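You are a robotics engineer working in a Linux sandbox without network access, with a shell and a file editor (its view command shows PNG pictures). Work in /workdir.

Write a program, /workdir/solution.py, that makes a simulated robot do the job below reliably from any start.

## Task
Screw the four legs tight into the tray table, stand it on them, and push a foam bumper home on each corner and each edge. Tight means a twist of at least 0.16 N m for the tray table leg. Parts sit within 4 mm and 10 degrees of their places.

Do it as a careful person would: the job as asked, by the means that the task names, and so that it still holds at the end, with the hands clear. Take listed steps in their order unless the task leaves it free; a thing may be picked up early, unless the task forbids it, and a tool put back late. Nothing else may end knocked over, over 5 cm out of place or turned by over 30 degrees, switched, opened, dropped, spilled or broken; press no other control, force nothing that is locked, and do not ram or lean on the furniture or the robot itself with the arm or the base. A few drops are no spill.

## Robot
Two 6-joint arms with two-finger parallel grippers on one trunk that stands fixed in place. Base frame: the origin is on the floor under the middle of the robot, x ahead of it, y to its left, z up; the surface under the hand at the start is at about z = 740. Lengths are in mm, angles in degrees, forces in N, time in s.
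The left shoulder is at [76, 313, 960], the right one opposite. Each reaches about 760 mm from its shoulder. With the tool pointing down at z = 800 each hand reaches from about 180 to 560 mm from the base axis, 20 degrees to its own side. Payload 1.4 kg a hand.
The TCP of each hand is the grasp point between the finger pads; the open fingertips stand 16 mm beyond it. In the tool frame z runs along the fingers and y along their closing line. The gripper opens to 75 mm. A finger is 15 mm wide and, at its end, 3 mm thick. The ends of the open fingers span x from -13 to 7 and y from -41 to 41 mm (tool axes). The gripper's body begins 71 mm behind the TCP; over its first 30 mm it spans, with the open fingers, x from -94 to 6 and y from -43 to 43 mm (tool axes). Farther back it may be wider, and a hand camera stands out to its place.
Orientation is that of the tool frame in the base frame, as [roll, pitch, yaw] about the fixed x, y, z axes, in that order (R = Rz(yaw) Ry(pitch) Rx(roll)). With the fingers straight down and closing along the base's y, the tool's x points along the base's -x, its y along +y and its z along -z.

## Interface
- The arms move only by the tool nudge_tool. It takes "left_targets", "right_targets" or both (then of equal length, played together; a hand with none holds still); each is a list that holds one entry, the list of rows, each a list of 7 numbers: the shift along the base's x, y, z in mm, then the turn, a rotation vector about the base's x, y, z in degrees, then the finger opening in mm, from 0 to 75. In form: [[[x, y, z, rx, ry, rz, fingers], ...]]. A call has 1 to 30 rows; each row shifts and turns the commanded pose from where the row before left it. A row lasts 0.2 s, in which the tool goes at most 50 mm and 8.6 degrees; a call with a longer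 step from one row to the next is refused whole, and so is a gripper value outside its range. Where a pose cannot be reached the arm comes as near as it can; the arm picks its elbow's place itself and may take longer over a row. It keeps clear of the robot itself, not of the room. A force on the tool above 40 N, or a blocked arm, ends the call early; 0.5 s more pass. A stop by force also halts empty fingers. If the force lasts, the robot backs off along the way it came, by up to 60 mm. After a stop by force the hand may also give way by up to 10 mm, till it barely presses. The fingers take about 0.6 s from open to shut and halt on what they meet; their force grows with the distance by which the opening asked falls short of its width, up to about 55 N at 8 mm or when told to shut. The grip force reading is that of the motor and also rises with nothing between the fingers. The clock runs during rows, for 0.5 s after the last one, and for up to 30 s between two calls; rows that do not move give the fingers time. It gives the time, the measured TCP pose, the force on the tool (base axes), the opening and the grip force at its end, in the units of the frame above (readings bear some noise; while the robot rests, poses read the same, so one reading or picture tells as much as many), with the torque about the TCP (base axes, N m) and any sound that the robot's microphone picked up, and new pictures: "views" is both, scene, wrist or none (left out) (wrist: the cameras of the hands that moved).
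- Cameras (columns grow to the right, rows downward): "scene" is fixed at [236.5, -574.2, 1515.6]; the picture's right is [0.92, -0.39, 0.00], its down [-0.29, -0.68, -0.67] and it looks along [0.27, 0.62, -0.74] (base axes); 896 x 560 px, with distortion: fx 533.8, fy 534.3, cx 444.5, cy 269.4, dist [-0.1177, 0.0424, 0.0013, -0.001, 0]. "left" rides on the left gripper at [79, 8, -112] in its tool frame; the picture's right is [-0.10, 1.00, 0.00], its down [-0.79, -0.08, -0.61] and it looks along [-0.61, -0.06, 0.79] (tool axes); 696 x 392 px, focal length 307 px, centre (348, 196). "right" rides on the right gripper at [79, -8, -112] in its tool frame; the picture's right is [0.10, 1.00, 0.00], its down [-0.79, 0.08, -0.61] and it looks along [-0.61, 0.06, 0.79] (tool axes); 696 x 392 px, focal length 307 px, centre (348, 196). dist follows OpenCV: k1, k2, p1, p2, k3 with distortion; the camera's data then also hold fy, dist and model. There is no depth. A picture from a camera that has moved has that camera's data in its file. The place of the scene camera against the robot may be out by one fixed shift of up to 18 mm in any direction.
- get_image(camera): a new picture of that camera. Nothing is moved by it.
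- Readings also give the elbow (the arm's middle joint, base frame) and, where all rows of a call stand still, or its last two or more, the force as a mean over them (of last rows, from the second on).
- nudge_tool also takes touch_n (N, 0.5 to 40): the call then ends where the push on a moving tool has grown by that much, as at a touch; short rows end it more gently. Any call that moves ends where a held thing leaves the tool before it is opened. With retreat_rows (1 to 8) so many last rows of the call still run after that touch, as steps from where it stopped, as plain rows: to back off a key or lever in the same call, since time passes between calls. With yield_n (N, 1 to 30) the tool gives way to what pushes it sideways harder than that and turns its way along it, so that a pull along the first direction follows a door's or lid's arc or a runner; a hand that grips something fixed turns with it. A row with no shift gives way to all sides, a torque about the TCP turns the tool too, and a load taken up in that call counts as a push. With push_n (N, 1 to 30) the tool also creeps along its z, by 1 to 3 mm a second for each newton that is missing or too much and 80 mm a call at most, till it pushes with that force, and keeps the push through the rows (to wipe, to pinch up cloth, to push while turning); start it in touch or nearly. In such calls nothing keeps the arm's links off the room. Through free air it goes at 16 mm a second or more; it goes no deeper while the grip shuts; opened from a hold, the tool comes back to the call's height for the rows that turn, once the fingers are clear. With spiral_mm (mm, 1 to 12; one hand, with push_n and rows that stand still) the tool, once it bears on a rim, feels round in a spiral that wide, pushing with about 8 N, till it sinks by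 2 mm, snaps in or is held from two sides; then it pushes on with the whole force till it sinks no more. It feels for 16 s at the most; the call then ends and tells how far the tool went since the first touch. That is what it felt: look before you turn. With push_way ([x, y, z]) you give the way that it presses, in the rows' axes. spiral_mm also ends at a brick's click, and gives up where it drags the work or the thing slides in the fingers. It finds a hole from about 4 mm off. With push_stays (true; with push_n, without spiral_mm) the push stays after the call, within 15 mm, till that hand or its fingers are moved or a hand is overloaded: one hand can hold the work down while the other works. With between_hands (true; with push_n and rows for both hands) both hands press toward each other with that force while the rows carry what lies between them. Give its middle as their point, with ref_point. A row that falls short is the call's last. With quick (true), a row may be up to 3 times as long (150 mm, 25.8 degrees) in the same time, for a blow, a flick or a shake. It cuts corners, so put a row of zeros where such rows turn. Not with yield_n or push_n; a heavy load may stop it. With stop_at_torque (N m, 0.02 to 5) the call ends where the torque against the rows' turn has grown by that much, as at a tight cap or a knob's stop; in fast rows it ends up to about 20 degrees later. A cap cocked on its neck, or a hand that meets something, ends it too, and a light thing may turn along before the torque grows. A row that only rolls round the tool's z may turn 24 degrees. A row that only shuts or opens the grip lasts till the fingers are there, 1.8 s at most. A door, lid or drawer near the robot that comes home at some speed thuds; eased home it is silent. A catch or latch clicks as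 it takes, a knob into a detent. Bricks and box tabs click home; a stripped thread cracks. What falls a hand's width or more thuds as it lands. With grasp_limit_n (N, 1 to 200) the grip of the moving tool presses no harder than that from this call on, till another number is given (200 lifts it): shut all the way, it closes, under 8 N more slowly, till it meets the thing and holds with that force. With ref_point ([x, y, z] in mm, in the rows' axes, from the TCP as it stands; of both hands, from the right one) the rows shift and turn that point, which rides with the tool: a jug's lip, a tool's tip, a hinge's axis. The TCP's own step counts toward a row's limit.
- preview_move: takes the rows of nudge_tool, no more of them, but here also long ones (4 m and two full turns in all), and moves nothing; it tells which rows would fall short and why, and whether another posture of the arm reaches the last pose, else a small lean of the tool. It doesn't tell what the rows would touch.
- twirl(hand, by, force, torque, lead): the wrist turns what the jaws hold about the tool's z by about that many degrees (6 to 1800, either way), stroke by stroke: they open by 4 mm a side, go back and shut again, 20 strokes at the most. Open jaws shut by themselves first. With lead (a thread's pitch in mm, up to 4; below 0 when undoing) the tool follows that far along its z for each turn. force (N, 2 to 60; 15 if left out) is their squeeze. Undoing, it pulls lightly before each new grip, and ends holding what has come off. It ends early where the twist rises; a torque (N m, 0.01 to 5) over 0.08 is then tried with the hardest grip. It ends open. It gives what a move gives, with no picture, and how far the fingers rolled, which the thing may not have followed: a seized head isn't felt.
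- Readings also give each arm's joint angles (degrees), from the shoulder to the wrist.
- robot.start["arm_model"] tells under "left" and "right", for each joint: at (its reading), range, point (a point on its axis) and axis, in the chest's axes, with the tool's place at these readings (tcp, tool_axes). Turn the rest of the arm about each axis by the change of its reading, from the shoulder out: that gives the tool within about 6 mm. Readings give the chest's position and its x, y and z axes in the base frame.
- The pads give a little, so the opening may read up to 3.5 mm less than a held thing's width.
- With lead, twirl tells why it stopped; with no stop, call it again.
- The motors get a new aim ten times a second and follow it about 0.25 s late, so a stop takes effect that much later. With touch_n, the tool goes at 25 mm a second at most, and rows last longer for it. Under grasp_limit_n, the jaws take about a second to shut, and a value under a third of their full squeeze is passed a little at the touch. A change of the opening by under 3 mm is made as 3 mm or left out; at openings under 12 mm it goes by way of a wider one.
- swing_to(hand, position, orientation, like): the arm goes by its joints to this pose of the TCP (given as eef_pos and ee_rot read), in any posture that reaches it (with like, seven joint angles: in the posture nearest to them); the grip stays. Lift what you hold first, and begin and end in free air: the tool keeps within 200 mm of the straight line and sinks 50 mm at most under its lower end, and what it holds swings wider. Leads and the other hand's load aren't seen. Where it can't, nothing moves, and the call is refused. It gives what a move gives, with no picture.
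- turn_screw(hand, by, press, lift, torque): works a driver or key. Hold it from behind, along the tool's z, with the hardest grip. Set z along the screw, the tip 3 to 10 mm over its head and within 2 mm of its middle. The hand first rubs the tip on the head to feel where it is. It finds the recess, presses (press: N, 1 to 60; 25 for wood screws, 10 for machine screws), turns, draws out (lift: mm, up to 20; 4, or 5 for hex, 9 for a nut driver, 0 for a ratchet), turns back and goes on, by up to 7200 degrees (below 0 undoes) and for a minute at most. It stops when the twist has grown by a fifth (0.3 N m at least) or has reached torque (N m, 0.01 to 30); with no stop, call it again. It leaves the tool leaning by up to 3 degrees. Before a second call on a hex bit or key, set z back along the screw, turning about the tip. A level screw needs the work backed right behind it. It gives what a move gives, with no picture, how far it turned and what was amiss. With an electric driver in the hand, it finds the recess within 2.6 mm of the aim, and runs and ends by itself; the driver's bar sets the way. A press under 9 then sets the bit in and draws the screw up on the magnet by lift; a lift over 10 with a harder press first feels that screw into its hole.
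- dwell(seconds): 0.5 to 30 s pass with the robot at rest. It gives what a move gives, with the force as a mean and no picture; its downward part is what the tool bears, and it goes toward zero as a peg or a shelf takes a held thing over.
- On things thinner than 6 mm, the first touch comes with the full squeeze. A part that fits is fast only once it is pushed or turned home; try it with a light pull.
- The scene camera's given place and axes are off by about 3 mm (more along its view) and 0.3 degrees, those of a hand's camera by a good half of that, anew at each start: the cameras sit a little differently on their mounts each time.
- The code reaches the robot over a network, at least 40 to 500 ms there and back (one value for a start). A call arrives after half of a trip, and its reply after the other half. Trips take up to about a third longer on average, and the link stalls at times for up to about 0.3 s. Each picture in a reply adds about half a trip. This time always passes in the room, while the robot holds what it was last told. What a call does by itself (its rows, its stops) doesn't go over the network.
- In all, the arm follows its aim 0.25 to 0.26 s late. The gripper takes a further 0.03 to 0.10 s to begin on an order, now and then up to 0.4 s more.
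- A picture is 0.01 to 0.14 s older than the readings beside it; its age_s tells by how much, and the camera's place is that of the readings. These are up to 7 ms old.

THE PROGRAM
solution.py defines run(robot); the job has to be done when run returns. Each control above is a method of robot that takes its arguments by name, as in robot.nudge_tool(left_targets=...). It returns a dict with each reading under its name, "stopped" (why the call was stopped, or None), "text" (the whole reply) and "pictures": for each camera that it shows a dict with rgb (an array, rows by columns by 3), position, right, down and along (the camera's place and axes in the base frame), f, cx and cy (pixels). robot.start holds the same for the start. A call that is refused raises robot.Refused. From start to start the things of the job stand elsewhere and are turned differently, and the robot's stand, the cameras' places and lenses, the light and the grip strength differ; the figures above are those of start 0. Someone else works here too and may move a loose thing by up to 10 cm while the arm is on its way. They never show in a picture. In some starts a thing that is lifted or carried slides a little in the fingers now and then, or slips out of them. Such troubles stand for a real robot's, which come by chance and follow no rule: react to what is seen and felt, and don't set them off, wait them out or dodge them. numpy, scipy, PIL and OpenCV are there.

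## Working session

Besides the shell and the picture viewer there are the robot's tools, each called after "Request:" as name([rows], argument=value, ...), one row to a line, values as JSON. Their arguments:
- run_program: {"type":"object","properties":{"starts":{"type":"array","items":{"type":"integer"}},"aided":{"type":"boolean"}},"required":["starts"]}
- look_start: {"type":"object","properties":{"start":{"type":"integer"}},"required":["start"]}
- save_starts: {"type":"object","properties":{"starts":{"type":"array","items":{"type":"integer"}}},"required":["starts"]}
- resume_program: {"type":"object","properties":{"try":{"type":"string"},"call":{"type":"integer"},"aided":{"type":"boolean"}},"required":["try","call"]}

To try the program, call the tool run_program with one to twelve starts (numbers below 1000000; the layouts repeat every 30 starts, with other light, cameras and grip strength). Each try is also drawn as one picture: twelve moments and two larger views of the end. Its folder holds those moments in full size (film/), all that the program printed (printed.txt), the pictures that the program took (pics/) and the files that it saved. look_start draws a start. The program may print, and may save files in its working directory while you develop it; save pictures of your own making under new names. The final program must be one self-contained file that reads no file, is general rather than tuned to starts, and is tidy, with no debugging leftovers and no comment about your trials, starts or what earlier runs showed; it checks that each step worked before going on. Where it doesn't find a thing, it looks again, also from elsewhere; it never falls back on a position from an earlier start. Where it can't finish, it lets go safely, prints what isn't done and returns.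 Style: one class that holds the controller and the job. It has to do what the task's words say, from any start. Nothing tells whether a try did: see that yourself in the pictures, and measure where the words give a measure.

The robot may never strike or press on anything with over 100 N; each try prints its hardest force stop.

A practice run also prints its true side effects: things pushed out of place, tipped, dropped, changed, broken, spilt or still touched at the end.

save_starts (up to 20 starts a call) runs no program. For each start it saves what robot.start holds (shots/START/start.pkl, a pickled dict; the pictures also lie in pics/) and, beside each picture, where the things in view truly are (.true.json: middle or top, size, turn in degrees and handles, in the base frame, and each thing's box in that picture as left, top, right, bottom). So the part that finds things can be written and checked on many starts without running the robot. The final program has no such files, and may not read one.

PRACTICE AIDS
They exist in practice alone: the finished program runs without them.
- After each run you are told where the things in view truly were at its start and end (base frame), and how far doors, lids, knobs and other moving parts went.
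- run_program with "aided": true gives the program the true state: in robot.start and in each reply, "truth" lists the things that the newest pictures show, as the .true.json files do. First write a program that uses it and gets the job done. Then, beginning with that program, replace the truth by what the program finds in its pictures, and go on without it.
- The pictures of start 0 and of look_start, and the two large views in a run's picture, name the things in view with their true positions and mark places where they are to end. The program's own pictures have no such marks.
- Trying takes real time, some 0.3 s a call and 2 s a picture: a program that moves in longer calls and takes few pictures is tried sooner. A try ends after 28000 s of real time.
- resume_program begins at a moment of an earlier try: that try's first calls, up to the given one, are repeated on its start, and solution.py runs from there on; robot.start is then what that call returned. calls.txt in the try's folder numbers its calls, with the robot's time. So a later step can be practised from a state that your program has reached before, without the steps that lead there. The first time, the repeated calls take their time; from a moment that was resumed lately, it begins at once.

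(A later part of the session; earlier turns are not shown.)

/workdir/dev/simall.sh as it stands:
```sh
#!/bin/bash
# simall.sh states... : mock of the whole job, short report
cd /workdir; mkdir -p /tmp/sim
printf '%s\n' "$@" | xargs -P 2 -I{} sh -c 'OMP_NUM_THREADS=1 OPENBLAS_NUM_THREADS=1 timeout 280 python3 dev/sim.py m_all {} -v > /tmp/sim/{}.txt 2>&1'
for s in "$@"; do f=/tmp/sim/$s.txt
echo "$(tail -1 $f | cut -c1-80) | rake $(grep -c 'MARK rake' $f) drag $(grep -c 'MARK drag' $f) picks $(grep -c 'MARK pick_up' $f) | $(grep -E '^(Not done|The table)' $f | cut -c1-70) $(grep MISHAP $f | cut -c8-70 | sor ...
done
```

```bash
cd /workdir && (dev/simall.sh 0 1 2 3 4 5 > /tmp/simall.out 2>&1 &) ; cat src/e_motion.py
```

```text
    # ------------------------------------------------------------------------------------ moving

    def read(self, reply):
        self.snaps += "snap" in reply["text"]
        for hand, arm in self.arms.items():
            joints, finer = from_readings(hand, reply[hand + "_joint angles"]), solve(hand, read_pose(reply, hand))
            joints = finer if np.abs(finer - joints).max() < 0.4 else joints
            arm.width = reply[hand + "_grip_width"]
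            if np.abs(joints - arm.joints).max() + np.abs(arm.command - joints - arm.lag).max() > 0.02:
                self.set_joints(hand, joints, arm.command - joints)

    def take_over(self, hand):
        """Commands the arm to where it is: a stop, or many rows, leave its command unknown."""
        arm = self.arms[hand]
        arm.command = arm.aim = np.clip(arm.joints, LOWEST, HIGHEST)
        arm.load, arm.way, arm.lag, arm.placed = np.zeros(6), np.zeros(6), np.zeros(6), None
        arm.rows = 0
        pose = tool(hand, arm.command)
        angles = Rotation.from_matrix(pose[:3, :3]).as_euler("xyz", degrees=True)
        try:
            self.read(self.robot.swing_to(hand=hand, position=pose[:3, 3].tolist(),
                                          orientation=angles.tolist(),
                                          like=to_readings(hand, arm.command)))
        except self.robot.Refused:
            pass

    def friction(self, hand, joints):
        """How far each joint's command has to lead for it to move."""
        return self.arms[hand].friction + LOADED_FRICTION * np.abs(own_weight(chain(hand, joints)))

    def rows_for(self, tracks, hold, stretch=1):
        """Turns tracks of aims and loads into rows that make up for friction and the slow wrist."""
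        commands = {}
        for hand, track in tracks.items():
            arm = self.arms[hand]
            track = np.concatenate([track, track[-1:].repeat(hold, 0)])
            steps = np.diff(track, axis=0)[:, :6]
            lead = np.concatenate([(steps[:-1] + steps[1:]) / 2, np.zeros((1, 6))]) * LEAD_ROWS
            commands[hand] = [arm.command]
            for point, step, ahead, friction in zip(track[1:], steps, lead, self.friction(hand, track[1:, :6])):
                arm.way = np.where(np.abs(step) > 0.01, np.sign(step), arm.way)
                commands[hand].append(np.clip(
                    point[:6] + point[6:] + ahead + arm.bias + arm.way * friction, LOWEST, HIGHEST))
            arm.rows += len(steps)
            arm.aim, arm.load, arm.command = track[-1, :6], track[-1, 6:], commands[hand][-1]
        for _ in range(6):
            poses = {hand: tool(hand, np.array(joints)) for hand, joints in commands.items()}
            rows = {hand: difference(pose[1:], pose[:-1]) for hand, pose in poses.items()}
            too_long = np.any([(length(row[:, :3]) > 49 * stretch) | (length(row[:, 3:]) > 8.5 * stretch)
                               for row in rows.values()], 0)
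            if not too_long.any():
                break
            for joints in commands.values():
                for i in np.flatnonzero(too_long)[::-1]:
                    joints.insert(i + 1, (joints[i] + joints[i + 1]) / 2)
        return {hand: np.c_[row, np.full(len(row), self.arms[hand].opening)] for hand, row in rows.items()}

    def send(self, rows, **options):
        """Plays rows, and tells why they were cut short if they were; both arms are then taken over."""
        count = len(next(iter(rows.values())))
        for first in range(0, count, 30):
            targets = {hand + "_targets": [row[first:first + 30].tolist()] for hand, row in rows.items()}
            self.reply = self.robot.nudge_tool(**targets, **options)
            self.read(self.reply)
            trouble = self.reply["stopped"] or "out of reach" * ("out of reach" in self.reply["text"])
            if not trouble and first + 30 >= count and any(self.is_astray(hand) for hand in rows):
                trouble = "the arm didn't follow"
            if trouble:
                for hand in HANDS if self.reply["stopped"] else rows:
                    self.take_over(hand)
                return trouble
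        return None

    def is_astray(self, hand):
        arm = self.arms[hand]
        return not arm.load.any() and np.abs(arm.aim - arm.joints).max() > 12

    def drive(self, paths, pace=1.0, hold=1, loads=None, fingers=(None, None), at_once=False,
              least=1e-3, may_stop=False, **options):
        """Moves arms together through joint angles.

        Loads are command offsets that make forces; fingers are openings for before and after;
        least is the least number of rows for each step.  At once means in one call: an arm that
        ends a call under a heavy load counts as blocked.
        """
        points = {}
        for hand, path in paths.items():
            arm, path = self.arms[hand], np.reshape(path, (-1, 6))
            load = np.broadcast_to(0 if loads is None else loads[hand], path.shape)
            start = np.r_[arm.joints if loads is None else arm.aim, arm.load]
            points[hand] = np.vstack([start, np.c_[path, load]])
            arm.opening = arm.opening if fingers[0] is None else float(fingers[0])
        rows_needed = least
        for hand, track in points.items():
            poses = tool(hand, track[:, :6] + track[:, 6:])
            steps = difference(poses[1:], poses[:-1])
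            rows_needed = np.maximum(rows_needed, np.max(
                [length(steps[:, :3]) / 38, length(steps[:, 3:]) / 6.5,
                 np.abs(np.diff(track, axis=0)).max(1) / 7], 0) / pace)
        clock = np.r_[0, np.cumsum(rows_needed)]
        if at_once:
            clock *= min(1, 22.9 / clock[-1])
        parts, is_quick = int(np.ceil(clock[-1] / 23)), bool(pace > 1.1)
        before = {hand: self.arms[hand].joints for hand in paths}
        for part in range(parts):
            count = int(np.ceil(clock[-1] / parts * 1.1 + min(clock[-1], 1.5) - 0.3)) or 1
            speeds = np.minimum(np.minimum(np.arange(count) + 1, count - np.arange(count)), 2.5)
            times = (part + np.r_[0, np.cumsum(speeds)] / speeds.sum()) * clock[-1] / parts
            tracks = {hand: np.transpose([np.interp(times, clock, column) for column in track.T])
                      for hand, track in points.items()}
            rows = self.rows_for(tracks, hold if part == parts - 1 else 0, 3 if is_quick else 1)
            for hand in paths:
                if part == 0 and fingers[0] is not None:
                    rows[hand] = np.vstack([self.finger_row(hand, fingers[0]), rows[hand]])
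                if part == parts - 1 and fingers[1] is not None:
                    rows[hand] = np.vstack([rows[hand], self.finger_row(hand, fingers[1])])
            stopped = self.send(rows, **options, **({"quick": True} if is_quick else {}))
            if stopped and may_stop:
                return
            if stopped:
                raise RuntimeError(f"a move was stopped: {stopped}")
        if loads is None and hold >= 2 and fingers[1] is None:
            for hand in paths:
                self.learn_friction(hand, before[hand])

    def learn_friction(self, hand, before):
        arm = self.arms[hand]
        miss = (arm.aim - arm.joints) * (np.abs(arm.aim - before) > 1)
        if np.abs(miss).max() < 1.6:
            arm.lessons += 1
            miss *= max(1 / (arm.lessons + 5), 0.05)
            arm.bias = np.clip(arm.bias + miss, -0.8, 0.8)
            arm.friction = np.clip(arm.friction + miss * arm.way, 0.4 * IDLE_FRICTION, 2 * IDLE_FRICTION)

    def settle(self, hand, pose, tolerances, tries=3):
        """Corrects the tool till it is within these tolerances of a pose; gives the share that it misses by."""
        arm = self.arms[hand]
        for attempt in range(tries + 1):
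            miss = np.abs(difference(pose, self.place(hand)) / tolerances).max()
            if miss < 1 or attempt == tries:
                return miss
            step = self.joints_for(hand, pose, arm.lag) - arm.joints
            worth_it = np.abs(step) > np.array([0.2, 0.1, 0.1, 0.3, 0.3, 0.5])
            start = np.where(worth_it, arm.joints, arm.aim)
            trim = np.where(step * arm.way > 0, arm.load + arm.aim - start, arm.load * ~worth_it)
            self.send(self.rows_for({hand: np.c_[[start, start + worth_it * step], [trim, trim]]}, 2))

    def glide(self, hand, poses, pace=0.4, hold=2, **options):
        """Moves the tool straight to a pose, or through several."""
        if poses.ndim == 2:
            poses = straight(self.place(hand), poses, 4)
        self.drive({hand: self.joint_path(hand, poses)}, pace, hold, **options)

    def joint_path(self, hand, poses, loads=0.0):
        """The readings along a way, with the backlash that each joint's direction brings."""
        arm = self.arms[hand]
        steps = np.diff(self.joints_for(hand, np.concatenate([[self.place(hand)], poses])), axis=0)
        ways = np.where(np.abs(steps) > 0.02, np.sign(steps), arm.way)
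        return self.joints_for(hand, poses, ways * FRICTION + loads)

    def exert(self, moves, pace=0.4, hold=1, **options):
        """Moves tools together; moves gives each hand's poses, and the forces and moments to exert there."""
        paths, loads = {}, {}
        for hand, (poses, forces, *moments) in moves.items():
            frames = chain(hand, self.joints_for(hand, poses))
            twisting = sum((joint_axes(frames) * moment[..., None, :]).sum(-1) for moment in moments)
            loads[hand] = (torques(frames, frames[:, 6, :3, 3], forces) + twisting) / STIFFNESS
            paths[hand] = self.joint_path(hand, poses, loads[hand])
        self.drive(paths, pace, hold, loads, **options)

    def relax(self, *hands):
        """Takes the strain out of arms that press on something."""
        for hand in hands:
            self.arms[hand].way = np.zeros(6)
        self.drive({hand: self.arms[hand].joints for hand in hands})

    def finger_row(self, hand, opening):
        self.arms[hand].opening = float(opening)
        return np.array([[0] * 6 + [opening]], float)

    def grip(self, hand, opening, **options):
        """Sets the fingers and gives the width that they come to."""
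        self.send({hand: self.finger_row(hand, opening)}, **options)
        return self.arms[hand].width

    def pictures(self, *hands):
        self.send({hand: self.finger_row(hand, self.arms[hand].opening) for hand in hands}, views="wrist")
        return [self.view_of(hand, self.reply["pictures"][hand]) for hand in hands]

    def look(self, hand):
        """Takes a picture and tells how well it bears out each thing."""
        return self.absorb(self.pictures(hand)[0])

    # ---------------------------------------------------------------------------------- planning

    def riders(self, name):
        """All things that move with this hand or thing."""
        return [rider for child, thing in self.things.items() if thing.parent == name
                for rider in [child] + self.riders(child)]

    def spheres_of(self, names, frame=None):
        """The spheres that cover these things, in the frame of a hand, a thing or the base."""
        return np.concatenate([np.zeros((0, 4))] + [
            placed_spheres(inverse(self.place(frame)) @ self.place(name),
                           SHAPES[self.things[name].kind].spheres) for name in names])

    def spheres_now(self, hand):
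        return arm_spheres(self.arm_now(hand)[0], self.arms[hand].width)

    def gap_from(self, names, spheres):
        """The least distance of each set of spheres from these things."""
        flat, gaps = spheres.reshape(-1, 4), [np.full(spheres.shape[:-1], 99.0)]
        low, high = (flat[:, :3] - flat[:, 3:]).min(0), (flat[:, :3] + flat[:, 3:]).max(0)
        for name in names:
            pose = self.place(name)
            for part in SHAPES[self.things[name].kind].solids:
                middle = (pose @ part.frame)[:3, 3]
                if length(middle - np.clip(middle, low, high)) < length(part.half) + 40:
                    gaps.append(gap_to(part, pose, spheres))
        return np.min(gaps, (0, -1))

    def clearance(self, spheres, ignore=(), floor=True):
        """The least distance of each set of spheres from the things, the desk and the robot's stand."""
        gaps = [gap_to(part, np.eye(4), spheres) for part in ROBOT_SOLIDS]
        if floor:
            board = np.abs(spheres[..., :2] - self.place("board")[:2, 3])
            level = np.where((board < BOARD_HALF + 3 + spheres[..., 3:]).all(-1), BOARD_TOP, DESK)
            gaps.append(spheres[..., 2] - spheres[..., 3] - level)
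        if self.things["tray"].lost:
            top = self.spheres_of(self.table_parts())[:, 2].max() + 15
            gaps.append(gap_to(solid((-280, 280), (-280, 280), (0, top), True),
                               shift(*self.place("tray")[:2, 3], 0), spheres))
        names = [name for name in self.things if name not in ignore]
        return np.minimum(np.min(gaps, (0, -1)), self.gap_from(names, spheres))

    def spheres_at(self, hand, joints, opening):
        spheres = arm_spheres(self.frames(hand, joints), opening)
        spheres[..., 3] += np.clip(spheres[..., 3] - 6, 0, 4)
        return spheres

    def spheres_taken(self, hand):
        """The room that an arm takes up, and where the robot itself believes it to be."""
        arm = self.arms[hand]
        return np.concatenate([self.spheres_now(hand)[SPARSE], arm_spheres(chain(hand, arm.command), arm.width)[SPARSE]])

    def arm_clearance(self, hand, joints, opening, ignore=(), other=True):
        """The clearance of an arm at these readings; what it holds isn't counted."""
        spheres = self.spheres_at(hand, joints, opening)
        gaps = np.minimum(self.clearance(spheres, list(ignore) + self.riders(hand)), gap_to_self(hand, joints) + 10)
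        if other:
            gaps = np.minimum(gaps, between(spheres[..., SPARSE, :], self.spheres_taken(OTHER[hand])) - ARM_GAP + 10)
        return gaps

    def way_clearance(self, hand, joints):
        """The clearance of an arm and of what it holds, at each of these readings."""
        arm, riders = self.arms[hand], self.riders(hand)
        gaps = self.arm_clearance(hand, joints, max(arm.width, arm.opening))
        if riders:
            spheres = placed_spheres(self.frames(hand, joints)[..., 6, :, :], self.spheres_of(riders, hand))
            gaps = np.minimum(gaps, self.clearance(spheres, riders))
            gaps = np.minimum(gaps, between(spheres, self.spheres_now(OTHER[hand])[SPARSE]) - 15)
        return gaps

    def route(self, hand, goal):
        """A path of joint angles to the goal that keeps clear of everything, or None."""
        start = self.arms[hand].joints
        ends = np.array([start, goal])
        end_gaps, poses = self.way_clearance(hand, ends), self.frames(hand, ends)[:, 6]

        def raised(end, height, back=0):
            shares = np.array([1, 0.75, 0.5])
            options = self.joints_for(hand, shift(0, 0, height * shares) @ poses[end] @ shift(0, 0, -back * shares))
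            fine = slack(options) > -25
            return np.clip(options[np.argmax(fine)], LOWEST + 2, HIGHEST - 2) if fine.any() else ends[end]

        detours = [[]] + [[raised(0, first), raised(1, second)] for first, second in
                          ((40, 40), (100, 40), (40, 100), (100, 100), (170, 170))]
        for count in range(120):
            lifts = self.random.uniform(-20, (140, 70), (2, 2)).clip(0)
            middle = (start + goal) / 2 + self.random.normal([0, -20, -10, 0, 0, 0], [15, 15, 15, 15, 15, 30])
            detours.append([raised(0, *lifts[0]), *[np.clip(middle, LOWEST + 5, HIGHEST - 5)] * (count % 2),
                            raised(1, *lifts[1])])
        best, least = None, -8
        for detour in detours:
            path = subdivided(np.array([start, *detour, goal]), 2.5)
            run = np.r_[0, np.cumsum(length(np.diff(tool(hand, path)[:, :3, 3], axis=0)))]
            needed = np.minimum(22, np.minimum(end_gaps[0] - 2 + run / 6, end_gaps[1] - 2 + (run[-1] - run) / 6))
            spare = (self.way_clearance(hand, path) - needed).min()
            if spare > least:
                best, least = path[1:], spare
            if spare >= 0:
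                break
        return best

    def travel(self, hand, goal, hold=1, room=90):
        """Takes an arm to these joint angles, moving the other one out of the way if need be."""
        other = OTHER[hand]
        may_move = not self.arms[other].held
        if self.arms[hand].rows > 150:
            self.take_over(hand)
        if may_move and between(self.spheres_at(hand, goal, 50), self.spheres_now(other)) < room:
            self.park(other)
        path = self.route(hand, goal)
        if path is None and may_move:
            self.park(other)
            path = self.route(hand, goal)
        if path is None:
            raise RuntimeError(f"the {hand} arm has no free way")
        self.follow(hand, path, hold)

    def follow(self, hand, path, hold):
        """Goes along a route, the slower the nearer it comes to something."""
        joints = np.vstack([self.arms[hand].joints, path])
        steps = length(np.diff(self.spheres_at(hand, joints, 0)[:, [0, 34, 46], :3], axis=0)).max(1)
        gaps = ndimage.minimum_filter1d(self.way_clearance(hand, joints), 3)[1:]
        pace = 1.0 if self.arms[hand].held else 1.4
        self.drive({hand: path}, pace, hold, least=pace * steps / np.interp(gaps, (3, 12, 22), (12, 25, 80)) + 1e-3)

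    def is_parked(self, hand):
        return np.abs(self.arms[hand].joints - PARKED * MIRROR[hand]).max() < 6

    def park(self, hand):
        if not self.is_parked(hand):
            path = self.route(hand, PARKED * MIRROR[hand])
            if path is None:
                raise RuntimeError(f"the {hand} arm has no free way back")
            self.follow(hand, path, 0)

    def rate(self, hand, poses):
        """The joint angles for sequences of poses, and how awkward each is: infinite if out of reach."""
        rough = solve(hand, inverse(self.footing(hand)) @ poses) - self.arms[hand].errors[ZERO]
        room = slack(rough).min(-1)
        cost = (np.maximum(9 - room, 0) ** 2 / 20 + (np.abs(rough[..., 4]).max(-1) / 70) ** 4
                + (np.abs(rough[..., 5]).max(-1) / 130) ** 2)
        return rough, np.where(room > 2.5, cost, np.inf)

    def feasible(self, hand, poses, costs, opening, ignore=(), margin=2.5, enough=40, carried=None):
        """The costs of sequences of poses, with awkwardness and closeness added; the cheapest only.

        Carried gives things that move along, and their motion at each pose of the sequence.
        """
        costs, checked = costs + self.rate(hand, poses)[1], np.full(len(poses), np.inf)
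        order = np.argsort(costs)[:min(3000, np.isfinite(costs).sum())]
        batch = max(20, 500 // poses.shape[1])
        for first in range(0, len(order), batch):
            chosen = order[first:first + batch]
            joints = self.joints_for(hand, poses[chosen])
            spheres = self.spheres_at(hand, joints, opening)
            gaps = self.clearance(spheres, [*ignore, *self.riders(hand), *(carried[0] if carried else ())])
            gaps = np.minimum(gaps, gap_to_self(hand, joints) - 7)
            if carried:
                gaps = np.minimum(gaps, self.gap_from(carried[0], placed_spheres(inverse(carried[1]), spheres)))
            gaps = gaps.min(-1)
            checked[chosen] = np.where(gaps > margin, costs[chosen] + 4 / np.maximum(gaps, 1), np.inf)
            if np.isfinite(checked).sum() >= enough:
                break
        return checked

    # ----------------------------------------------------------------------------------- finding

    def survey(self):
        """Looks over the desk from several sides, finds all things and calibrates the arms."""
        for hand in HANDS:
            self.take_over(hand)
            self.arms[hand].opening = 0.0
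        views = []
        for joints in SURVEY:
            self.drive({hand: joints * MIRROR[hand] for hand in HANDS}, hold=2)
            views += self.pictures(*HANDS)
        if not self.search("board", views):
            raise RuntimeError("the work board was not found")
        for name in PARTS[:1] + ["leaflet"] + PARTS[1:]:
            if not self.search(name, views):
                self.lose(name)
        self.revisit(views, [name for name in self.things if self.is_known(name)])
        self.views = views
```

```bash
cd /workdir && cat src/f_handling.py src/j_job.py src/z_run.py
```

```text
    def in_sight(self, hand, cameras, points, opening):
        """Which points the hand's camera has in its picture, beside the fingers, from each of these poses."""
        mask = gripper_mask(hand, opening, self.arms[hand].size)
        mask[:12] = mask[:, :20] = mask[:, -20:] = True
        return sample(mask.astype(np.uint8), project(self.arms[hand], cameras, points), smooth=False, border=1) == 0

    def viewpoint(self, hand, points, ignore, away=170, facing=None, unlike=None):
        """Joint angles from which the hand's camera sees these points well, and their cost."""
        arm, middle, count = self.arms[hand], points.mean(0), 5000
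        spots = middle + self.random.uniform((-260, -260, 30), (200, 260, 280), (count, 3))
        yaw, lean, side, roll = self.random.uniform((-25, -5, -30, -110), (25, 60, 30, 110), (count, 4)).T
        poses = shift(*spots.T) @ pointing_down(heading(spots - BASE[hand]) + yaw, lean, side) @ spin(2, roll)
        joints, costs = self.rate(hand, poses[:, None])
        joints, costs, cameras = (part[np.isfinite(costs)] for part in (joints[:, 0], costs, poses @ arm.lens))
        shown = self.in_sight(hand, cameras, points, arm.opening)
        eyes = cameras[:, :3, 3]
        costs = costs / 4 + np.abs(length(eyes - middle) - away) / 60 + np.abs(joints - arm.joints).max(1) / 60
        if facing is not None:
            costs += 8 * np.maximum(0.72 - unit(eyes - middle) @ facing, 0)
        if unlike is not None:
            costs += 8 * np.maximum(unit(eyes - middle) @ unit(unlike - middle) - 0.75, 0)
        best = np.argsort(costs - 12 * shown.mean(1))[:80]
        if not len(best):
            return None, np.inf
        spheres = self.spheres_of([name for name in self.things if name not in ignore])
        sight = points - eyes[best, None]
        offsets = spheres[:, :3] - eyes[best, None]
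        along = np.clip(unit(sight) @ np.swapaxes(offsets, 1, 2), 0, length(sight)[..., None] - 8)
        misses = length(offsets[:, None] - along[..., None] * unit(sight)[:, :, None]) - spheres[:, 3] + 3
        costs = costs[best] + 12 * (1 - (shown[best] & (misses.min(2) > 0)).mean(1))
        costs[self.arm_clearance(hand, joints[best], arm.opening, other=False) < 28] = np.inf
        return joints[best[np.argmin(costs)]], costs.min()

    def look_at(self, points, ignore, hands=HANDS, **wishes):
        """Looks at some points with whichever free hand sees them best."""
        options = {hand: self.viewpoint(hand, points, ignore, **wishes)
                   for hand in hands if not self.arms[hand].held}
        hand = min(options, key=lambda hand: options[hand][1])
        if not np.isfinite(options[hand][1]):
            raise RuntimeError("no place to look from")
        self.travel(hand, options[hand][0], hold=2)
        return self.look(hand)

    def inspect(self, name, **wishes):
        """Looks at a thing; tells whether it is where it was believed to be."""
        points = carry(self.place(name), SHAPES[self.things[name].kind].probes[:14])
        return self.is_seen(name, self.look_at(points, [name] + self.riders(name), **wishes))

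    def is_seen(self, name, support):
        return name in support and support[name].share > 0.62 and support[name].worst > 0.45

    def find(self, name):
        """Looks for a thing that isn't where it was: near its last place, then all over the desk."""
        last, views, board = self.place(name)[:3, 3], self.views[-1:], self.place("board")[:3, 3]
        last[2] = np.clip(last[2], BOARD_TOP, TABLE_HEIGHT)
        if name != "tray":
            self.lose(name)
        self.things[name].lost = True
        spots = [board + [x, y, 0] for x in (-80, 150) for y in (330, 0, -330)]
        if self.is_standing():
            spots[1] = self.place("tray")[:3, 3]
        for spot in [last, last] + sorted(spots, key=lambda spot: length(spot - last)):
            eye = self.camera(views[-1].hand)[:3, 3] if views else None
            self.look_at(spot + block((-110, 0, 110), (-110, 0, 110), [15]), [name] + self.riders(name),
                         away=300, facing=Z, unlike=eye)
            views.append(self.views[-1])
            if name != "tray" and not self.is_known("tray"):
                raise RuntimeError("the tray is not where it was")
            if len(views) > 1 and self.search(name, views) and self.inspect(name):
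                return
        if name != "tray":
            self.lose(name)
        self.things[name].lost = True
        raise RuntimeError(f"the {name} was not found")

    def check_slot(self, name):
        """Looks at an edge bumper from both sides, to tell its slot from its back."""
        across = unit(np.cross(self.place(name)[:3, 0], Z))
        for side in (1, -1):
            self.inspect(name, facing=unit(side * across + 0.8 * Z))
        self.search(name, self.views[-2:])
        self.things[name].is_clear = True

    def confirm(self, name, **wishes):
        """Makes sure of where a thing is."""
        if self.things[name].lost or not self.inspect(name, **wishes) and not self.inspect(name):
            self.find(name)

    # ---------------------------------------------------------------------------------- handling

    def resting_places(self, name, rests, room):
        """Poses in which a thing could be put down on the board or the tray, with room round it."""
        kind, board = SHAPES[self.things[name].kind], self.place("board")
        spots = self.random.uniform((230, board[1, 3] - 400, 800), (board[0, 3] + 150, board[1, 3] + 400, 800),
                                    (12000 // (len(rests) + 5), 3))
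        spots[:, 2] = self.ground(spots)
        poses = (shift(*spots.T)[:, None] @ rests).reshape(-1, 4, 4)
        spheres = placed_spheres(poses, kind.spheres[::2])
        rim = (spheres[:, :, None, :3] + 22 * block((-1, 1), (-1, 1), [0])).reshape(len(poses), -1, 3)
        is_level = np.abs(self.ground(rim * [1, 1, 0] + 999 * Z) - spots[:, 2:].repeat(len(rests), 0)) < 1
        studs = np.c_[carry(self.place("tray"), STUDS), np.full(4, 8)]
        gaps = np.minimum(self.clearance(spheres, [name, "tray"], floor=False), between(spheres, studs))
        return poses[is_level.all(1) & (gaps > room)]

    def off_the_ground(self, name, grasps, opening):
        """How far each grasp has to be drawn back for the hand to stay off the ground."""
        poses = self.place(name) @ grasps
        spheres = placed_spheres(poses, hand_spheres(opening))
        lowest = (spheres[..., 2] - spheres[..., 3] - self.ground(spheres[..., :3])).min(-1)
        return np.maximum(2.6 - lowest, 0) / np.maximum(-poses[:, 2, 2], 0.05)

    def plan_move(self, name, hands, grasps, costs, opening, targets, target_costs):
        """The best hand, grasp and target for moving a thing, or None."""
        best, least = None, np.inf
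        for hand in hands if len(targets) else ():
            variety = self.random.uniform(0, 8, len(grasps))
            picks = self.feasible(hand, (self.place(name) @ grasps)[:, None] @ WITHDRAWING, costs + variety,
                                  opening, [name], margin=1.5, enough=250) - variety
            fine = np.flatnonzero(np.isfinite(picks))
            if not len(fine):
                continue
            grasp, target = self.random.choice(fine, 30000), self.random.integers(len(targets), size=30000)
            poses = targets[target] @ grasps[grasp]
            poses = np.concatenate([poses[:, None] @ WITHDRAWING, shift(0, 0, 30) @ poses[:, None]], 1)
            totals = self.feasible(hand, poses, picks[grasp] + target_costs[target], opening, [name], 1.5)
            i = np.argmin(totals)
            if totals[i] < least:
                least = totals[i]
                best = SimpleNamespace(hand=hand, grasp=grasps[grasp[i]], target=targets[target[i]], cost=least)
        return best

    def reach(self, hand, name, grasp, opening, back=WITHDRAWING[1]):
        """Brings the open fingers round a thing; the grasp is given in the thing's frame."""
        self.arms[hand].opening = opening
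        before = self.place(name) @ grasp
        self.travel(hand, self.joints_for(hand, before @ back), hold=2)
        support = self.look(hand)
        if name in support and support[name].share < 0.45 and self.things[name].seat is None:
            self.things[name].lost = True
        if not self.is_known(name) or not self.is_known("tray"):
            raise RuntimeError(f"the {name} or the tray is not where it was")
        pose = self.place(name) @ grasp
        miss = difference(pose, before)
        if length(miss[:3]) > 9 or length(miss[3:]) > 10:
            raise RuntimeError(f"the {name} has moved")
        self.glide(hand, straight(pose @ back, pose, 4), 0.5)

    def clasp(self, hand, name, width, squeeze=200):
        """Shuts the fingers on a thing that is this wide."""
        give = 18 if name in BUMPERS else 5
        if not -give < self.grip(hand, 0, grasp_limit_n=squeeze) - width < 3:
            self.release(hand, width + 20)
            self.loosen(name, (6, 6, 1, 2, 2, 6))
            raise RuntimeError(f"the {hand} hand missed the {name}")
        self.arms[hand].held = name

    def pick_up(self, hand, name, grasp, opening, width, squeeze=200):
        """Grips a thing and lifts it."""
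        self.reach(hand, name, grasp, opening)
        self.clasp(hand, name, width, squeeze)
        self.things[name].origin = self.place(name)
        self.attach(name, hand)
        self.loosen(name, (0.7, 3, 0.7, 4, 1, 4), self.place(hand))
        self.constrain(name, hand, self.place(hand), difference(np.eye(4), self.things[name].pose @ grasp),
                       [np.inf, 0.3, np.inf, 0.3, np.inf, 0.3])
        self.glide(hand, shift(0, 0, 35) @ self.place(hand), 0.5)

    def holding(self, hand, pose):
        """The pose of the tool that gives the thing in it this pose."""
        return pose @ inverse(self.things[self.arms[hand].held].pose)

    def check_hold(self, hand):
        """Looks at what the hand holds, which may have slid in the fingers."""
        name = self.arms[hand].held
        self.loosen(name, (0.5, 0.1, 0.5, 0.1, 0.7, 0.1), self.place(hand))
        self.look(hand)
        if self.arms[hand].width < 3:
            raise RuntimeError(f"the {name} slipped out of the fingers")
        if not self.is_known("tray"):
            raise RuntimeError("the tray is not where it was")

    def set_down(self, hand, target, opening):
        """Puts down what the hand holds."""
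        name = self.arms[hand].held
        self.travel(hand, self.joints_for(hand, self.holding(hand, shift(0, 0, 25) @ target)), hold=2)
        if name in LEGS:
            self.check_hold(hand)
        self.glide(hand, self.holding(hand, shift(0, 0, np.array([12, 5, 0, -2.5])) @ target), 0.3)
        self.attach(name, None)
        self.loosen(name, (1.5, 1.5, 2, 3, 3, 3))
        self.release(hand, opening)
        if abs(target[2, 2]) > 0.99:
            self.stands_upright(name)
        else:
            self.touches_ground(name)

    def back_off(self, hand):
        """Draws the hand away along whichever way leaves it the most room."""
        pose = self.place(hand)
        ways = unit(np.vstack([-pose[:3, 2], block((0, -1, 1), (0, -1, 1), [1]), -X]))
        poses = np.swapaxes(shift(*np.multiply.outer(ways, [10, 25, 45]).transpose(1, 2, 0)), 0, 1) @ pose
        joints = self.joints_for(hand, poses)
        gaps = self.way_clearance(hand, joints.reshape(-1, 6)).reshape(len(ways), -1)
        merits = np.minimum(gaps, 15).sum(1) + 2 * np.minimum(slack(joints), 0).sum(1) - 3 * ways @ pose[:3, 2]
        self.glide(hand, poses[np.argmax(merits)], 0.4, 0)

    def release(self, hand, opening, back=WITHDRAWING[1]):
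        """Opens the fingers and draws them back."""
        self.arms[hand].held = None
        self.glide(hand, self.place(hand) @ back, 0.7, hold=0, fingers=(opening, None))


    # ------------------------------------------------------------------------------------ the job

    def next_step(self):
        """Does the next thing that the state of the table calls for."""
        for name in PARTS:
            if self.things[name].lost and (name == "tray" or self.searches[name] < 3):
                self.searches[name] += 1
                self.find(name)
                self.searches[name] = 0
                return None
        for name in EDGES:
            if self.is_known(name) and not self.things[name].is_clear:
                return self.check_slot(name)
        if not self.done.issuperset(LEGS):
            return self.next_leg_step()
        if self.tilt() < 50:
            plan = self.plan_tipping()
            return self.tip_onto_edge(plan) if plan else self.shift_tray()
        if self.tilt() < 150:
            plan = self.plan_standing()
            if plan is None:
                raise RuntimeError("the table can't be taken onto its feet")
            return self.tip_onto_feet(plan)
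        return self.next_bumper_step()

    def let_go(self):
        """After a mishap, puts back what the hands carry and draws them away."""
        if self.things["tray"].parent:
            try:
                self.carry_table(shift(0, 0, [-self.lowest("tray")[1]]), [0])
            finally:
                self.attach("tray", None)
                self.loosen("tray", (10, 10, 5, 8, 8, 5))
        for hand in sorted(HANDS, key=lambda hand: bool(self.riders(hand))):
            arm, carried = self.arms[hand], self.riders(hand)
            self.take_over(hand)
            if carried and arm.width > 3:
                self.glide(hand, shift(0, 0, 15) @ self.place(hand), may_stop=True)
                self.put_back(hand)
            elif carried:
                self.lose(carried[0])
                arm.held = None
            elif arm.held or self.way_clearance(hand, arm.joints) < 15:
                if arm.held and arm.width > 3:
                    self.grip(hand, min(arm.width + 20, 75))
                arm.held = None
                self.back_off(hand)

    def put_back(self, hand):
        """Puts what the hand carries where it was taken from, or failing that lets it go."""
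        name = self.arms[hand].held
        try:
            self.set_down(hand, self.things[name].origin, FOAM_OPENING)
        except RuntimeError:
            self.lose(name)
            self.release(hand, LEG_OPENING)

    def left_to_do(self):
        missing = [f"the {name} isn't screwed tight" for name in LEGS if name not in self.done]
        missing += ["the table doesn't stand on its legs"] * int("tray" not in self.things or self.tilt() < 170)
        return missing + [f"the {name} isn't pushed home" for name in BUMPERS if name not in self.done]

    def attempt(self, action):
        """Runs an action and tells whether it went without a mishap."""
        try:
            action()
            return True
        except (RuntimeError, self.robot.Refused) as mishap:
            print(f"{action.__name__}: {mishap}")
            return False

    def run(self):
        """Works step by step till all is done, or till too many steps have brought nothing."""
        patience = PATIENCE if self.attempt(self.survey) else 0
        while patience > 0 and self.left_to_do():
            before = len(self.left_to_do())
            patience -= 1
            if not self.attempt(self.next_step):
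                patience -= 2
                self.attempt(self.let_go) or self.attempt(self.let_go)
            if len(self.left_to_do()) < min(before, self.least_left):
                patience, self.least_left = PATIENCE, len(self.left_to_do())
        if "tray" in self.things:
            self.attempt(self.let_go)
            self.attempt(self.withdraw)
        print("Not done: " + "; ".join(self.left_to_do()) if self.left_to_do() else "The table is assembled.")

    def withdraw(self):
        for hand in HANDS:
            self.park(hand)


def run(robot):
    Assembler(robot).run()
```

```bash
cd /workdir && cat src/i_bumpers.py
```

```text
    # ----------------------------------------------------------------------------------- bumpers

    def upright(self, name):
        """The half turn, if one is needed, that gives a bumper's frame an upward z axis."""
        return np.eye(4) if self.place(name)[2, 2] > 0 else FLIPPED[self.things[name].kind]

    def seat_frame(self, kind, index):
        return self.place("tray") @ SEATS[kind][index]

    def free_seats(self, kind):
        taken = [thing.seat for thing in self.things.values() if thing.kind == kind]
        return [index for index in range(len(SEATS[kind])) if index not in taken]

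    def wrist_load(self, hand, poses, forces):
        """The readings at these poses, and the commands that exert these forces there."""
        joints = self.joints_for(hand, poses)
        frames = chain(hand, joints)
        return joints, joints + torques(frames, frames[..., 6, :3, 3], forces) / STIFFNESS

    def seat_costs(self, hand, kind, index, ignore):
        """For each grasp on a bumper, how awkward it is to bring it onto the rim at this place."""
        entries = ENTRIES[kind]
        ways = self.seat_frame(kind, index) @ entries.poses[:, [0, 1, -2, -1]] @ entries.grasp[:, None]
        ways = np.concatenate([ways, ways[:, -1:] @ WITHDRAWING[1]], 1)
        return self.feasible(hand, ways, entries.cost, 34, ignore, 0.3, 200)

    def pick_costs(self, hand, name, costs=0):
        """Adds to the cost of each grasp that of picking the bumper up with it."""
        grasps = self.place(name) @ self.upright(name) @ ENTRIES[self.things[name].kind].grasp
        return self.feasible(hand, grasps[:, None] @ WITHDRAWING, costs, FOAM_OPENING, [name], 1.5, 200)

    def plan_hold(self, hand, name, way, push, watched):
        """Where the other hand best presses on the table against a push at the end of a way, or None."""
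        other, table, count = OTHER[hand], self.place("tray"), 4000
        spots = carry(table, self.random.uniform((-120, -75, -6), (120, 75, -6), (count, 3)))
        yaw, lean, side, roll = self.random.uniform((-10, -25, -35, -110), (10, 50, 35, 110), (count, 4)).T
        poses = (shift(*spots.T) @ pointing_down(heading(spots - BASE[other]) + yaw, lean, side)
                 @ spin(2, roll) @ shift(-2, 0, -16))
        if self.arms[other].held:
            poses[0], spots[0] = self.place(other), carry(self.place(other), np.array([[2, 0, 16]]))[0]
        force, borne = -HOLD_DOWN * Z - COUNTER * push * [1, 1, 0], TABLE_WEIGHT + HOLD_DOWN - push[2]
        spots, pushed = spots - table[:3, 3], way[-1, :3, 3] - table[:3, 3]
        centre = (HOLD_DOWN * spots - push[2] * pushed + (1 - COUNTER) * push * (TABLE_HEIGHT - BOARD_TOP)) / borne
        room = (STUDS[0, :2] - np.abs(centre @ table[:3, :2])).min(1)
        turning = (np.cross(pushed - centre, push) + np.cross(spots - centre, force))[:, 2]
        joints, commands = self.wrist_load(other, poses, force)
        costs = ((turning / borne / 25) ** 2 + 20 / np.maximum(room, 1)
                 + (length((commands - joints)[:, 3:]) / 14) ** 2)
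        costs -= 3 * self.in_sight(other, poses @ self.arms[other].lens, watched, 0).mean(1)
        costs[(room < 5) | (slack(commands) < 0) | (poses[:, 2, 2] > -0.7) | (gap_to_self(other, commands) < 0)] = np.inf
        costs[0] -= 2.5 * bool(self.arms[other].held)
        costs = self.feasible(other, poses[:, None] @ WITHDRAWING, costs, 0, ["tray", name], enough=300)
        best = np.argsort(costs)[:min(300, np.isfinite(costs).sum())]
        if not len(best):
            return None
        own, pushing = self.wrist_load(hand, way, push)
        gaps = between(self.spheres_at(other, joints[best], 0)[:, SPARSE],
                       self.spheres_at(hand, own, 34)[:, SPARSE].reshape(-1, 4))
        for bearing, share, first in ((0.4, 0, 0), (0.4, 0.35, 0), (0.8, 0.7, -1), (1.1, 1.2, -1)):
            gaps = np.minimum(gaps, between(
                arm_spheres(chain(other, (joints + bearing * (commands - joints))[best]), 0)[:, SPARSE],
                arm_spheres(chain(hand, (own + share * (pushing - own))[first:]), 34)[:, SPARSE].reshape(-1, 4)))
        costs = np.where(gaps > ARM_GAP, costs[best] + 100 / np.maximum(gaps, 1), np.inf)
        return inverse(table) @ poses[best[np.argmin(costs)]] if np.isfinite(costs.min()) else None

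    def plan_fitting(self, names, index):
        """The bumper, hand, entry and hold on the table with which this place is best filled, or None."""
        kind, options = self.things[names[0]].kind, []
        for hand in HANDS:
            at_seat = self.seat_costs(hand, kind, index, names)
            for name in names if np.isfinite(at_seat.min()) else ():
                costs = self.pick_costs(hand, name, at_seat)
                options += [(costs[i], name, hand, i) for i in np.argsort(costs)[:3] if np.isfinite(costs[i])]
        for cost, name, hand, i in sorted(options)[:5]:
            entry = SimpleNamespace(**{key: values[i] for key, values in vars(ENTRIES[kind]).items()})
            way = self.seat_frame(kind, index) @ entry.poses[[0, 1, -1]] @ entry.grasp
            push = self.plan_push(name, index, entry.poses[-1], hands=[hand], earlier=way)
            if push:
                return SimpleNamespace(name=name, index=index, hand=hand, entry=entry, hold=push.hold, cost=cost)
        return None

    def plan_push(self, name, index, lying, endwise=False, hands=HANDS, earlier=np.zeros((0, 4, 4))):
        """The hand, its pose on a bumper that lies like this from its place, and the hold; or None."""
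        kind, options = self.things[name].kind, []
        seat, line = self.seat_frame(kind, index), push_line(kind, lying, endwise)
        touches, overhangs, costs = TOUCHES[kind]
        touches, slants = line.face @ touches, np.tan(np.maximum(overhangs - 12, 0) * RAD)
        pushes = line.share * PUSHES[1] * ((seat @ line.goal)[:3, :3] @ line.inward - np.outer(slants, Z))
        ways = seat @ np.array([lying @ shift(*up * Z - 8 * line.inward) for up in (35, 0)] + [line.goal]) @ touches[:, None]
        for hand in hands:
            joints, commands = self.wrist_load(hand, ways[:, -1], pushes)
            totals = costs + (length(commands - joints) / 25) ** 2 + np.maximum(-slack(commands), 0) / 2
            totals[(slack(commands) < -8) | (gap_to_self(hand, commands) < 0)] = np.inf
            totals = self.feasible(hand, ways, totals, PUSH_OPENING[kind], [name]) + 2 * bool(self.arms[hand].held)
            options += [(totals[i], hand, i) for i in np.argsort(totals)[:4] if np.isfinite(totals[i])]
        samples = SHAPES[kind].samples[::20, 0]
        on_rim = samples[np.argsort(-carry(lying, samples) @ INWARD[kind] - 0.3 * length(samples))[:12]]
        for cost, hand, i in sorted(options):
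            hold = self.plan_hold(hand, name, np.concatenate([earlier, ways[i]]), pushes[i], carry(seat @ lying, on_rim))
            if hold is not None:
                return SimpleNamespace(hand=hand, touch=touches[i], slant=slants[i], hold=hold, cost=cost, line=line)
        return None

    def places_on_top(self, name):
        """Poses in which a bumper could lie upright on the standing table."""
        table, kind = self.place("tray") @ spin(0, 180), SHAPES[self.things[name].kind]
        x, y, yaw = self.random.uniform((-130, -80, 0), (130, 80, 360), (3000, 3)).T
        poses = shift(x, y, TRAY_HALF[2] + FOAM_HALF) @ spin(2, yaw)
        spheres = placed_spheres(poses, kind.spheres)
        poses = table @ poses[(np.abs(spheres[..., :2]) < TRAY_HALF[:2] - FOAM_LIP - 22).all((1, 2))][:300]
        others = [other for other in BUMPERS if other != name and self.things[other].seat is None]
        return poses if not len(poses) else poses[self.gap_from(others, placed_spheres(poses, kind.spheres)) > 25]

    def plan_passing(self, name, index):
        """How to lay a bumper on the table top so that it can be taken to this place from there, or None."""
        kind, poses, upright = self.things[name].kind, self.places_on_top(name), self.upright(name)
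        grasps, wishes = ENTRIES[kind].grasp, np.full(len(poses), np.inf)
        for hand in HANDS if len(poses) else ():
            at_seat = self.seat_costs(hand, kind, index, [name])
            best = np.argsort(at_seat)[:min(12, np.isfinite(at_seat).sum())]
            if len(best):
                picks = (poses[:, None] @ grasps[best]).reshape(-1, 1, 4, 4) @ WITHDRAWING
                totals = self.rate(hand, picks)[1].reshape(len(poses), -1) + at_seat[best]
                wishes = np.minimum(wishes, np.sort(totals)[:, :3].mean(1))
        fine = np.isfinite(wishes)
        return self.plan_move(name, HANDS, upright @ grasps, ENTRIES[kind].cost, FOAM_OPENING,
                              poses[fine] @ upright, 2 * wishes[fine])

    def hold_table(self, hand, pose):
        """Presses the shut fingers on the table top."""
        arm = self.arms[hand]
        if arm.held and length(difference(self.place("tray") @ pose, self.place(hand))) > 4:
            self.release(hand, 0)
        poses = self.place("tray") @ pose @ shift(0, 0, np.array([-40, -25, -12, -4, 0, 0]))
        if not arm.held:
            arm.opening = 0.0
            self.travel(hand, self.joints_for(hand, poses[0]), 0, ARM_GAP + 10)
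            self.exert({hand: (poses[1:], np.outer([0, 0, 0, 0, -STEADYING], Z))}, 0.5, may_stop=True,
                       least=np.array([1, 1, 1, 1, 2]))
            arm.held = "tray"
            self.loosen("tray", (1, 1, 0, 0, 0, 0.4))
        elif not arm.load.any():
            self.exert({hand: (self.place(hand)[None], -STEADYING * Z)}, 0.5, may_stop=True)
        if abs(tip_height(self.place(hand), 0) - self.place("tray")[2, 3] - TRAY_HALF[2]) > 9:
            raise RuntimeError(f"the {hand} hand didn't come down on the table")

    def lying(self, name, index):
        """A bumper's upright pose in the frame of one of its places."""
        return inverse(self.seat_frame(self.things[name].kind, index)) @ self.place(name) @ self.upright(name)

    def watch_bumper(self, hand, index):
        """Looks at the bumper in the hand from both hands; tells how it lies from its place."""
        name = self.arms[hand].held
        self.loosen(name, (1, 0.5, 1, 1, 1.5, 1), self.place(hand))
        self.loosen("tray", (1.5, 1.5, 0, 0, 0, 0.6))
        for view in self.pictures(hand, OTHER[hand]):
            self.absorb(view)
        if self.arms[hand].width < 3:
            raise RuntimeError(f"the {name} slipped out of the fingers")
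        L("   off", difference(self.lying(name, index), np.eye(4)), self.true_lying(name, index), self.arms[hand].width)
        return self.lying(name, index)

    def fit_bumper(self, plan):
        """Picks a bumper up and works its slot onto the rim, far enough for it to stay there."""
        name, index, hand, entry = plan.name, plan.index, plan.hand, plan.entry
        kind, upright, inward = self.things[name].kind, self.upright(name), unit(entry.forces[3] * [1, 1, 0])

        def way():
            return self.holding(hand, self.seat_frame(kind, index) @ entry.poses @ upright)

        def hover():
            """Close to the rim, foam that the fingers have squashed springs back and can be gripped hard."""
            toward = self.seat_frame(kind, index)[:3, :3] @ INWARD[kind] - 0.4 * Z
            for share in (1, 1.4, 1.8):
                dip = share * (self.arms[hand].width < 26) * (3 if name in CORNERS else 11)
                self.glide(hand, shift(*np.outer(toward, [0, dip, dip, 0])) @ way()[1], 0.35, least=2.5)
                if self.arms[hand].width > 26:
                    self.grip(hand, 0, grasp_limit_n=45)
                    return self.watch_bumper(hand, index)
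                self.watch_bumper(hand, index)

        def enter(steps, effort):
            """Goes through these steps of the entry; tells by how much the slot falls short."""
            seat, tools = self.seat_frame(kind, index), way()[steps]
            forces = effort * entry.forces[steps] @ seat[:3, :3].T
            levers = carry(seat @ entry.poses[steps], entry.lip[None])[:, 0] - tools[:, :3, 3]
            self.exert({hand: (tools, forces, np.cross(levers, forces) / 1000)}, 0.25, 2, least=4)
            self.show("entered", hand)
            miss = carry(np.array([entry.poses[-1], self.watch_bumper(hand, index)]), entry.lip[None])[:, 0]
            L("   miss", miss[1] - miss[0])
            return (miss[0] - miss[1]) @ inward if abs(miss[0, 2] - miss[1, 2]) < 9 else np.inf

        self.pick_up(hand, name, upright @ entry.grasp, FOAM_OPENING, FOAM_WIDTH, 12)
        self.travel(hand, self.joints_for(hand, way()[0]))
        self.hold_table(OTHER[hand], plan.hold)
        self.watch_bumper(hand, index)
        for _ in range(3):
            hover()
            self.mark("entry")
            short = enter(slice(1, None), 1)
            if 5 < short < 13:
                short = enter([5 if name in CORNERS else 6], 1.8)
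            if short < 10:
                self.lay_on_rim(name, index, self.lying(name, index))
                self.relax(hand)
                return self.release(hand, 36)
            self.glide(hand, shift(*-22 * self.seat_frame(kind, index)[:3, :3] @ inward) @ self.place(hand))
        raise RuntimeError(f"the {name} didn't go onto the rim")

    def lay_on_rim(self, name, index, lying):
        """Takes a bumper to lie level on the rim, shifted and turned like this from its place."""
        self.seat(name, index, SEATS[self.things[name].kind][index] @ shift(*lying[:2, 3], 0)
                  @ spin(2, heading(lying[:3, 0])) @ self.upright(name), (3, 3, 0.3, 0.7, 0.7, 3 if name in CORNERS else 1.5))

    def watch_rim(self, hand, name, guesses):
        """Looks at a bumper on the rim, trying several guesses of how it lies; tells whether one held."""
        index, view, before, results = self.things[name].seat, self.pictures(hand)[0], self.snapshot(), []

        def attempt(lying):
            self.restore(before)
            self.lay_on_rim(name, index, lying)
            support = self.absorb(view)
            merit = sum(found.pixels * (2 * found.share - 1) for part, found in support.items()
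                        if part in self.table_parts())
            results.append((self.is_seen(name, support), merit, self.snapshot()))
            return name in support and support[name].share > 0.88 and support[name].worst > 0.7

        def best():
            is_seen, _, state = max(results, key=lambda result: result[:2])
            self.restore(state)
            return is_seen

        any(attempt(lying) for lying in guesses)
        if best() and name in EDGES:
            for lying in shift(np.array([-8, 8]), 0, 0) @ self.lying(name, index):
                attempt(lying)
        best()
        L("   rim", [(int(r[0]), round(r[1])) for r in results], difference(self.lying(name, index), np.eye(4)), self.true_lying(name, index))
        return best()

    def push_home(self, name):
        """Pushes on a bumper that is on the rim, while the other hand bears against it, till it snaps home.

        The push first goes the way that the bumper has still to slide, then straight onto the rim.
        """
        thing, upright, endwise = self.things[name], self.upright(name), self.pushes[name] % 2 == 1
        kind, index = thing.kind, thing.seat
        plan = self.plan_push(name, index, self.lying(name, index), endwise)
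        if plan is None:
            raise RuntimeError(f"the {name} can't be pushed from anywhere")
        hand, other, line = plan.hand, OTHER[plan.hand], plan.line

        def behind(back, up=0):
            return self.place(name) @ upright @ shift(*up * Z - back * line.inward) @ plan.touch

        if self.arms[hand].held:
            self.release(hand, 0)
        self.hold_table(other, plan.hold)
        self.arms[hand].opening = PUSH_OPENING[kind]
        self.travel(hand, self.joints_for(hand, behind(8, 35)), hold=2)
        if not self.watch_rim(hand, name, [self.lying(name, index) @ spin(2, turn) for turn in (0, -6, 6)]):
            self.find_on_rim(hand, name)
            self.travel(hand, self.joints_for(hand, behind(8, 35)))
        self.glide(hand, behind(8))
        self.settle(hand, behind(8), (4, 4, 2.5, 3, 3, 3), 1)
        seat, lying, snaps = self.seat_frame(kind, index), self.lying(name, index), self.snaps
        sliding = push_line(kind, lying, endwise).sliding if name in CORNERS else line.sliding
        ways = np.array([sliding] * 4 + [line.goal[:3, :3] @ line.inward] * 4) @ seat[:3, :3].T - plan.slant * Z
        shares = line.share * np.array([0, 0.15, 0.8, 0.8, 1, 1, 0, 0])[:, None]
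        pushes = PUSHES[min(self.firmness[name], len(PUSHES) - 1)] * shares * ways
        bearing = -COUNTER * pushes * [1, 1, 0] - (STEADYING + shares * (HOLD_DOWN - STEADYING)) * Z
        self.pushes[name] += 1
        self.exert({hand: (np.array([behind(2), behind(0)] + [seat @ line.goal @ plan.touch] * 6), pushes),
                    other: (np.array([self.place(other)] * 8), bearing)},
                   0.7, at_once=True, may_stop=True, least=np.array([1, 2, 7, 2, 3, 2, 5, 1]))
        self.show(f"pushed {pushes[[2, 4]].ravel()}", hand)
        felt = (inverse(seat) @ self.place(hand) @ inverse(plan.touch))[:3, 3]
        self.loosen("tray", (3, 3, 0, 0, 0, 1.2))
        self.glide(hand, shift(*25 * Z - 10 * ways[-1] * [1, 1, 0]) @ self.place(hand), 0.7, 2)
        if self.snaps > snaps:
            self.seat(name, index, SEATS[kind][index] @ shift(*INWARD[kind]) @ upright, np.full(6, 0.25))
            self.done.add(name)
            self.look(hand)
            self.firmness.update({like: min(self.firmness[name], 2) for like in BUMPERS
                                  if self.things[like].kind == kind})
        else:
            guesses = sorted([*bumper_stops(kind), lying, line.goal],
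                             key=lambda stop: length((stop[:3, 3] - felt) * (INWARD[kind] > 0)))
            if not self.watch_rim(hand, name, guesses):
                self.find_on_rim(hand, name)
            self.firmness[name] += self.is_home(name)
            if self.firmness[name] > len(PUSHES):
                self.done.add(name)
        if name in self.done:
            self.release(other, 0)

    def find_on_rim(self, hand, name):
        """Takes a better look at a bumper that should be on the rim of a table that may have slid."""
        kind, index = self.things[name].kind, self.things[name].seat
        lying = self.lying(name, index)
        for away in (200, 280):
            self.loosen("tray", (5, 5, 0, 0, 0, 2))
            self.look_at(carry(self.place(name), SHAPES[kind].probes[:14]), [name, "tray"], [hand], away=away,
                         facing=Z, unlike=self.camera(hand)[:3, 3])
            if not self.is_known("tray"):
                raise RuntimeError("the table has slid away")
            if self.watch_rim(hand, name, [lying, *bumper_stops(kind)]):
                return
        self.put(name, self.place(name), np.ones(6))
        self.things[name].lost = True
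        raise RuntimeError(f"the {name} has come off the rim")

    def is_home(self, name):
        """Whether both ends of each of a bumper's slots lie down on the rim."""
        kind, lying = self.things[name].kind, self.lying(name, self.things[name].seat)
        ends = block((-1, 1), [0], [0]) * SHAPES[kind].solids[0].half[0]
        return ((carry(lying, ends) - ends)[:, INWARD[kind] > 0]).min() > -2.2

    def next_bumper_step(self):
        """Fits the next bumper, corners first and far places first, or lays it where it can be taken from."""
        for name in BUMPERS:
            if self.things[name].seat is not None and name not in self.done:
                return self.push_home(name)
        for kind in SEATS:
            names = [name for name in BUMPERS if self.things[name].kind == kind]
            loose = [name for name in names if self.things[name].seat is None and self.is_known(name)]
            places = sorted(self.free_seats(kind), key=lambda index: -self.seat_frame(kind, index)[0, 3]) if loose else []
            for index in places:
                plan = self.plan_fitting(loose, index)
                if plan:
                    return self.fit_bumper(plan)
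            for index in places:
                for name in loose:
                    plan = self.plan_passing(name, index)
                    if plan:
                        self.pick_up(plan.hand, name, plan.grasp, FOAM_OPENING, FOAM_WIDTH, 10)
                        return self.set_down(plan.hand, plan.target, FOAM_OPENING)
        raise RuntimeError("no bumper can be brought to its place")
```

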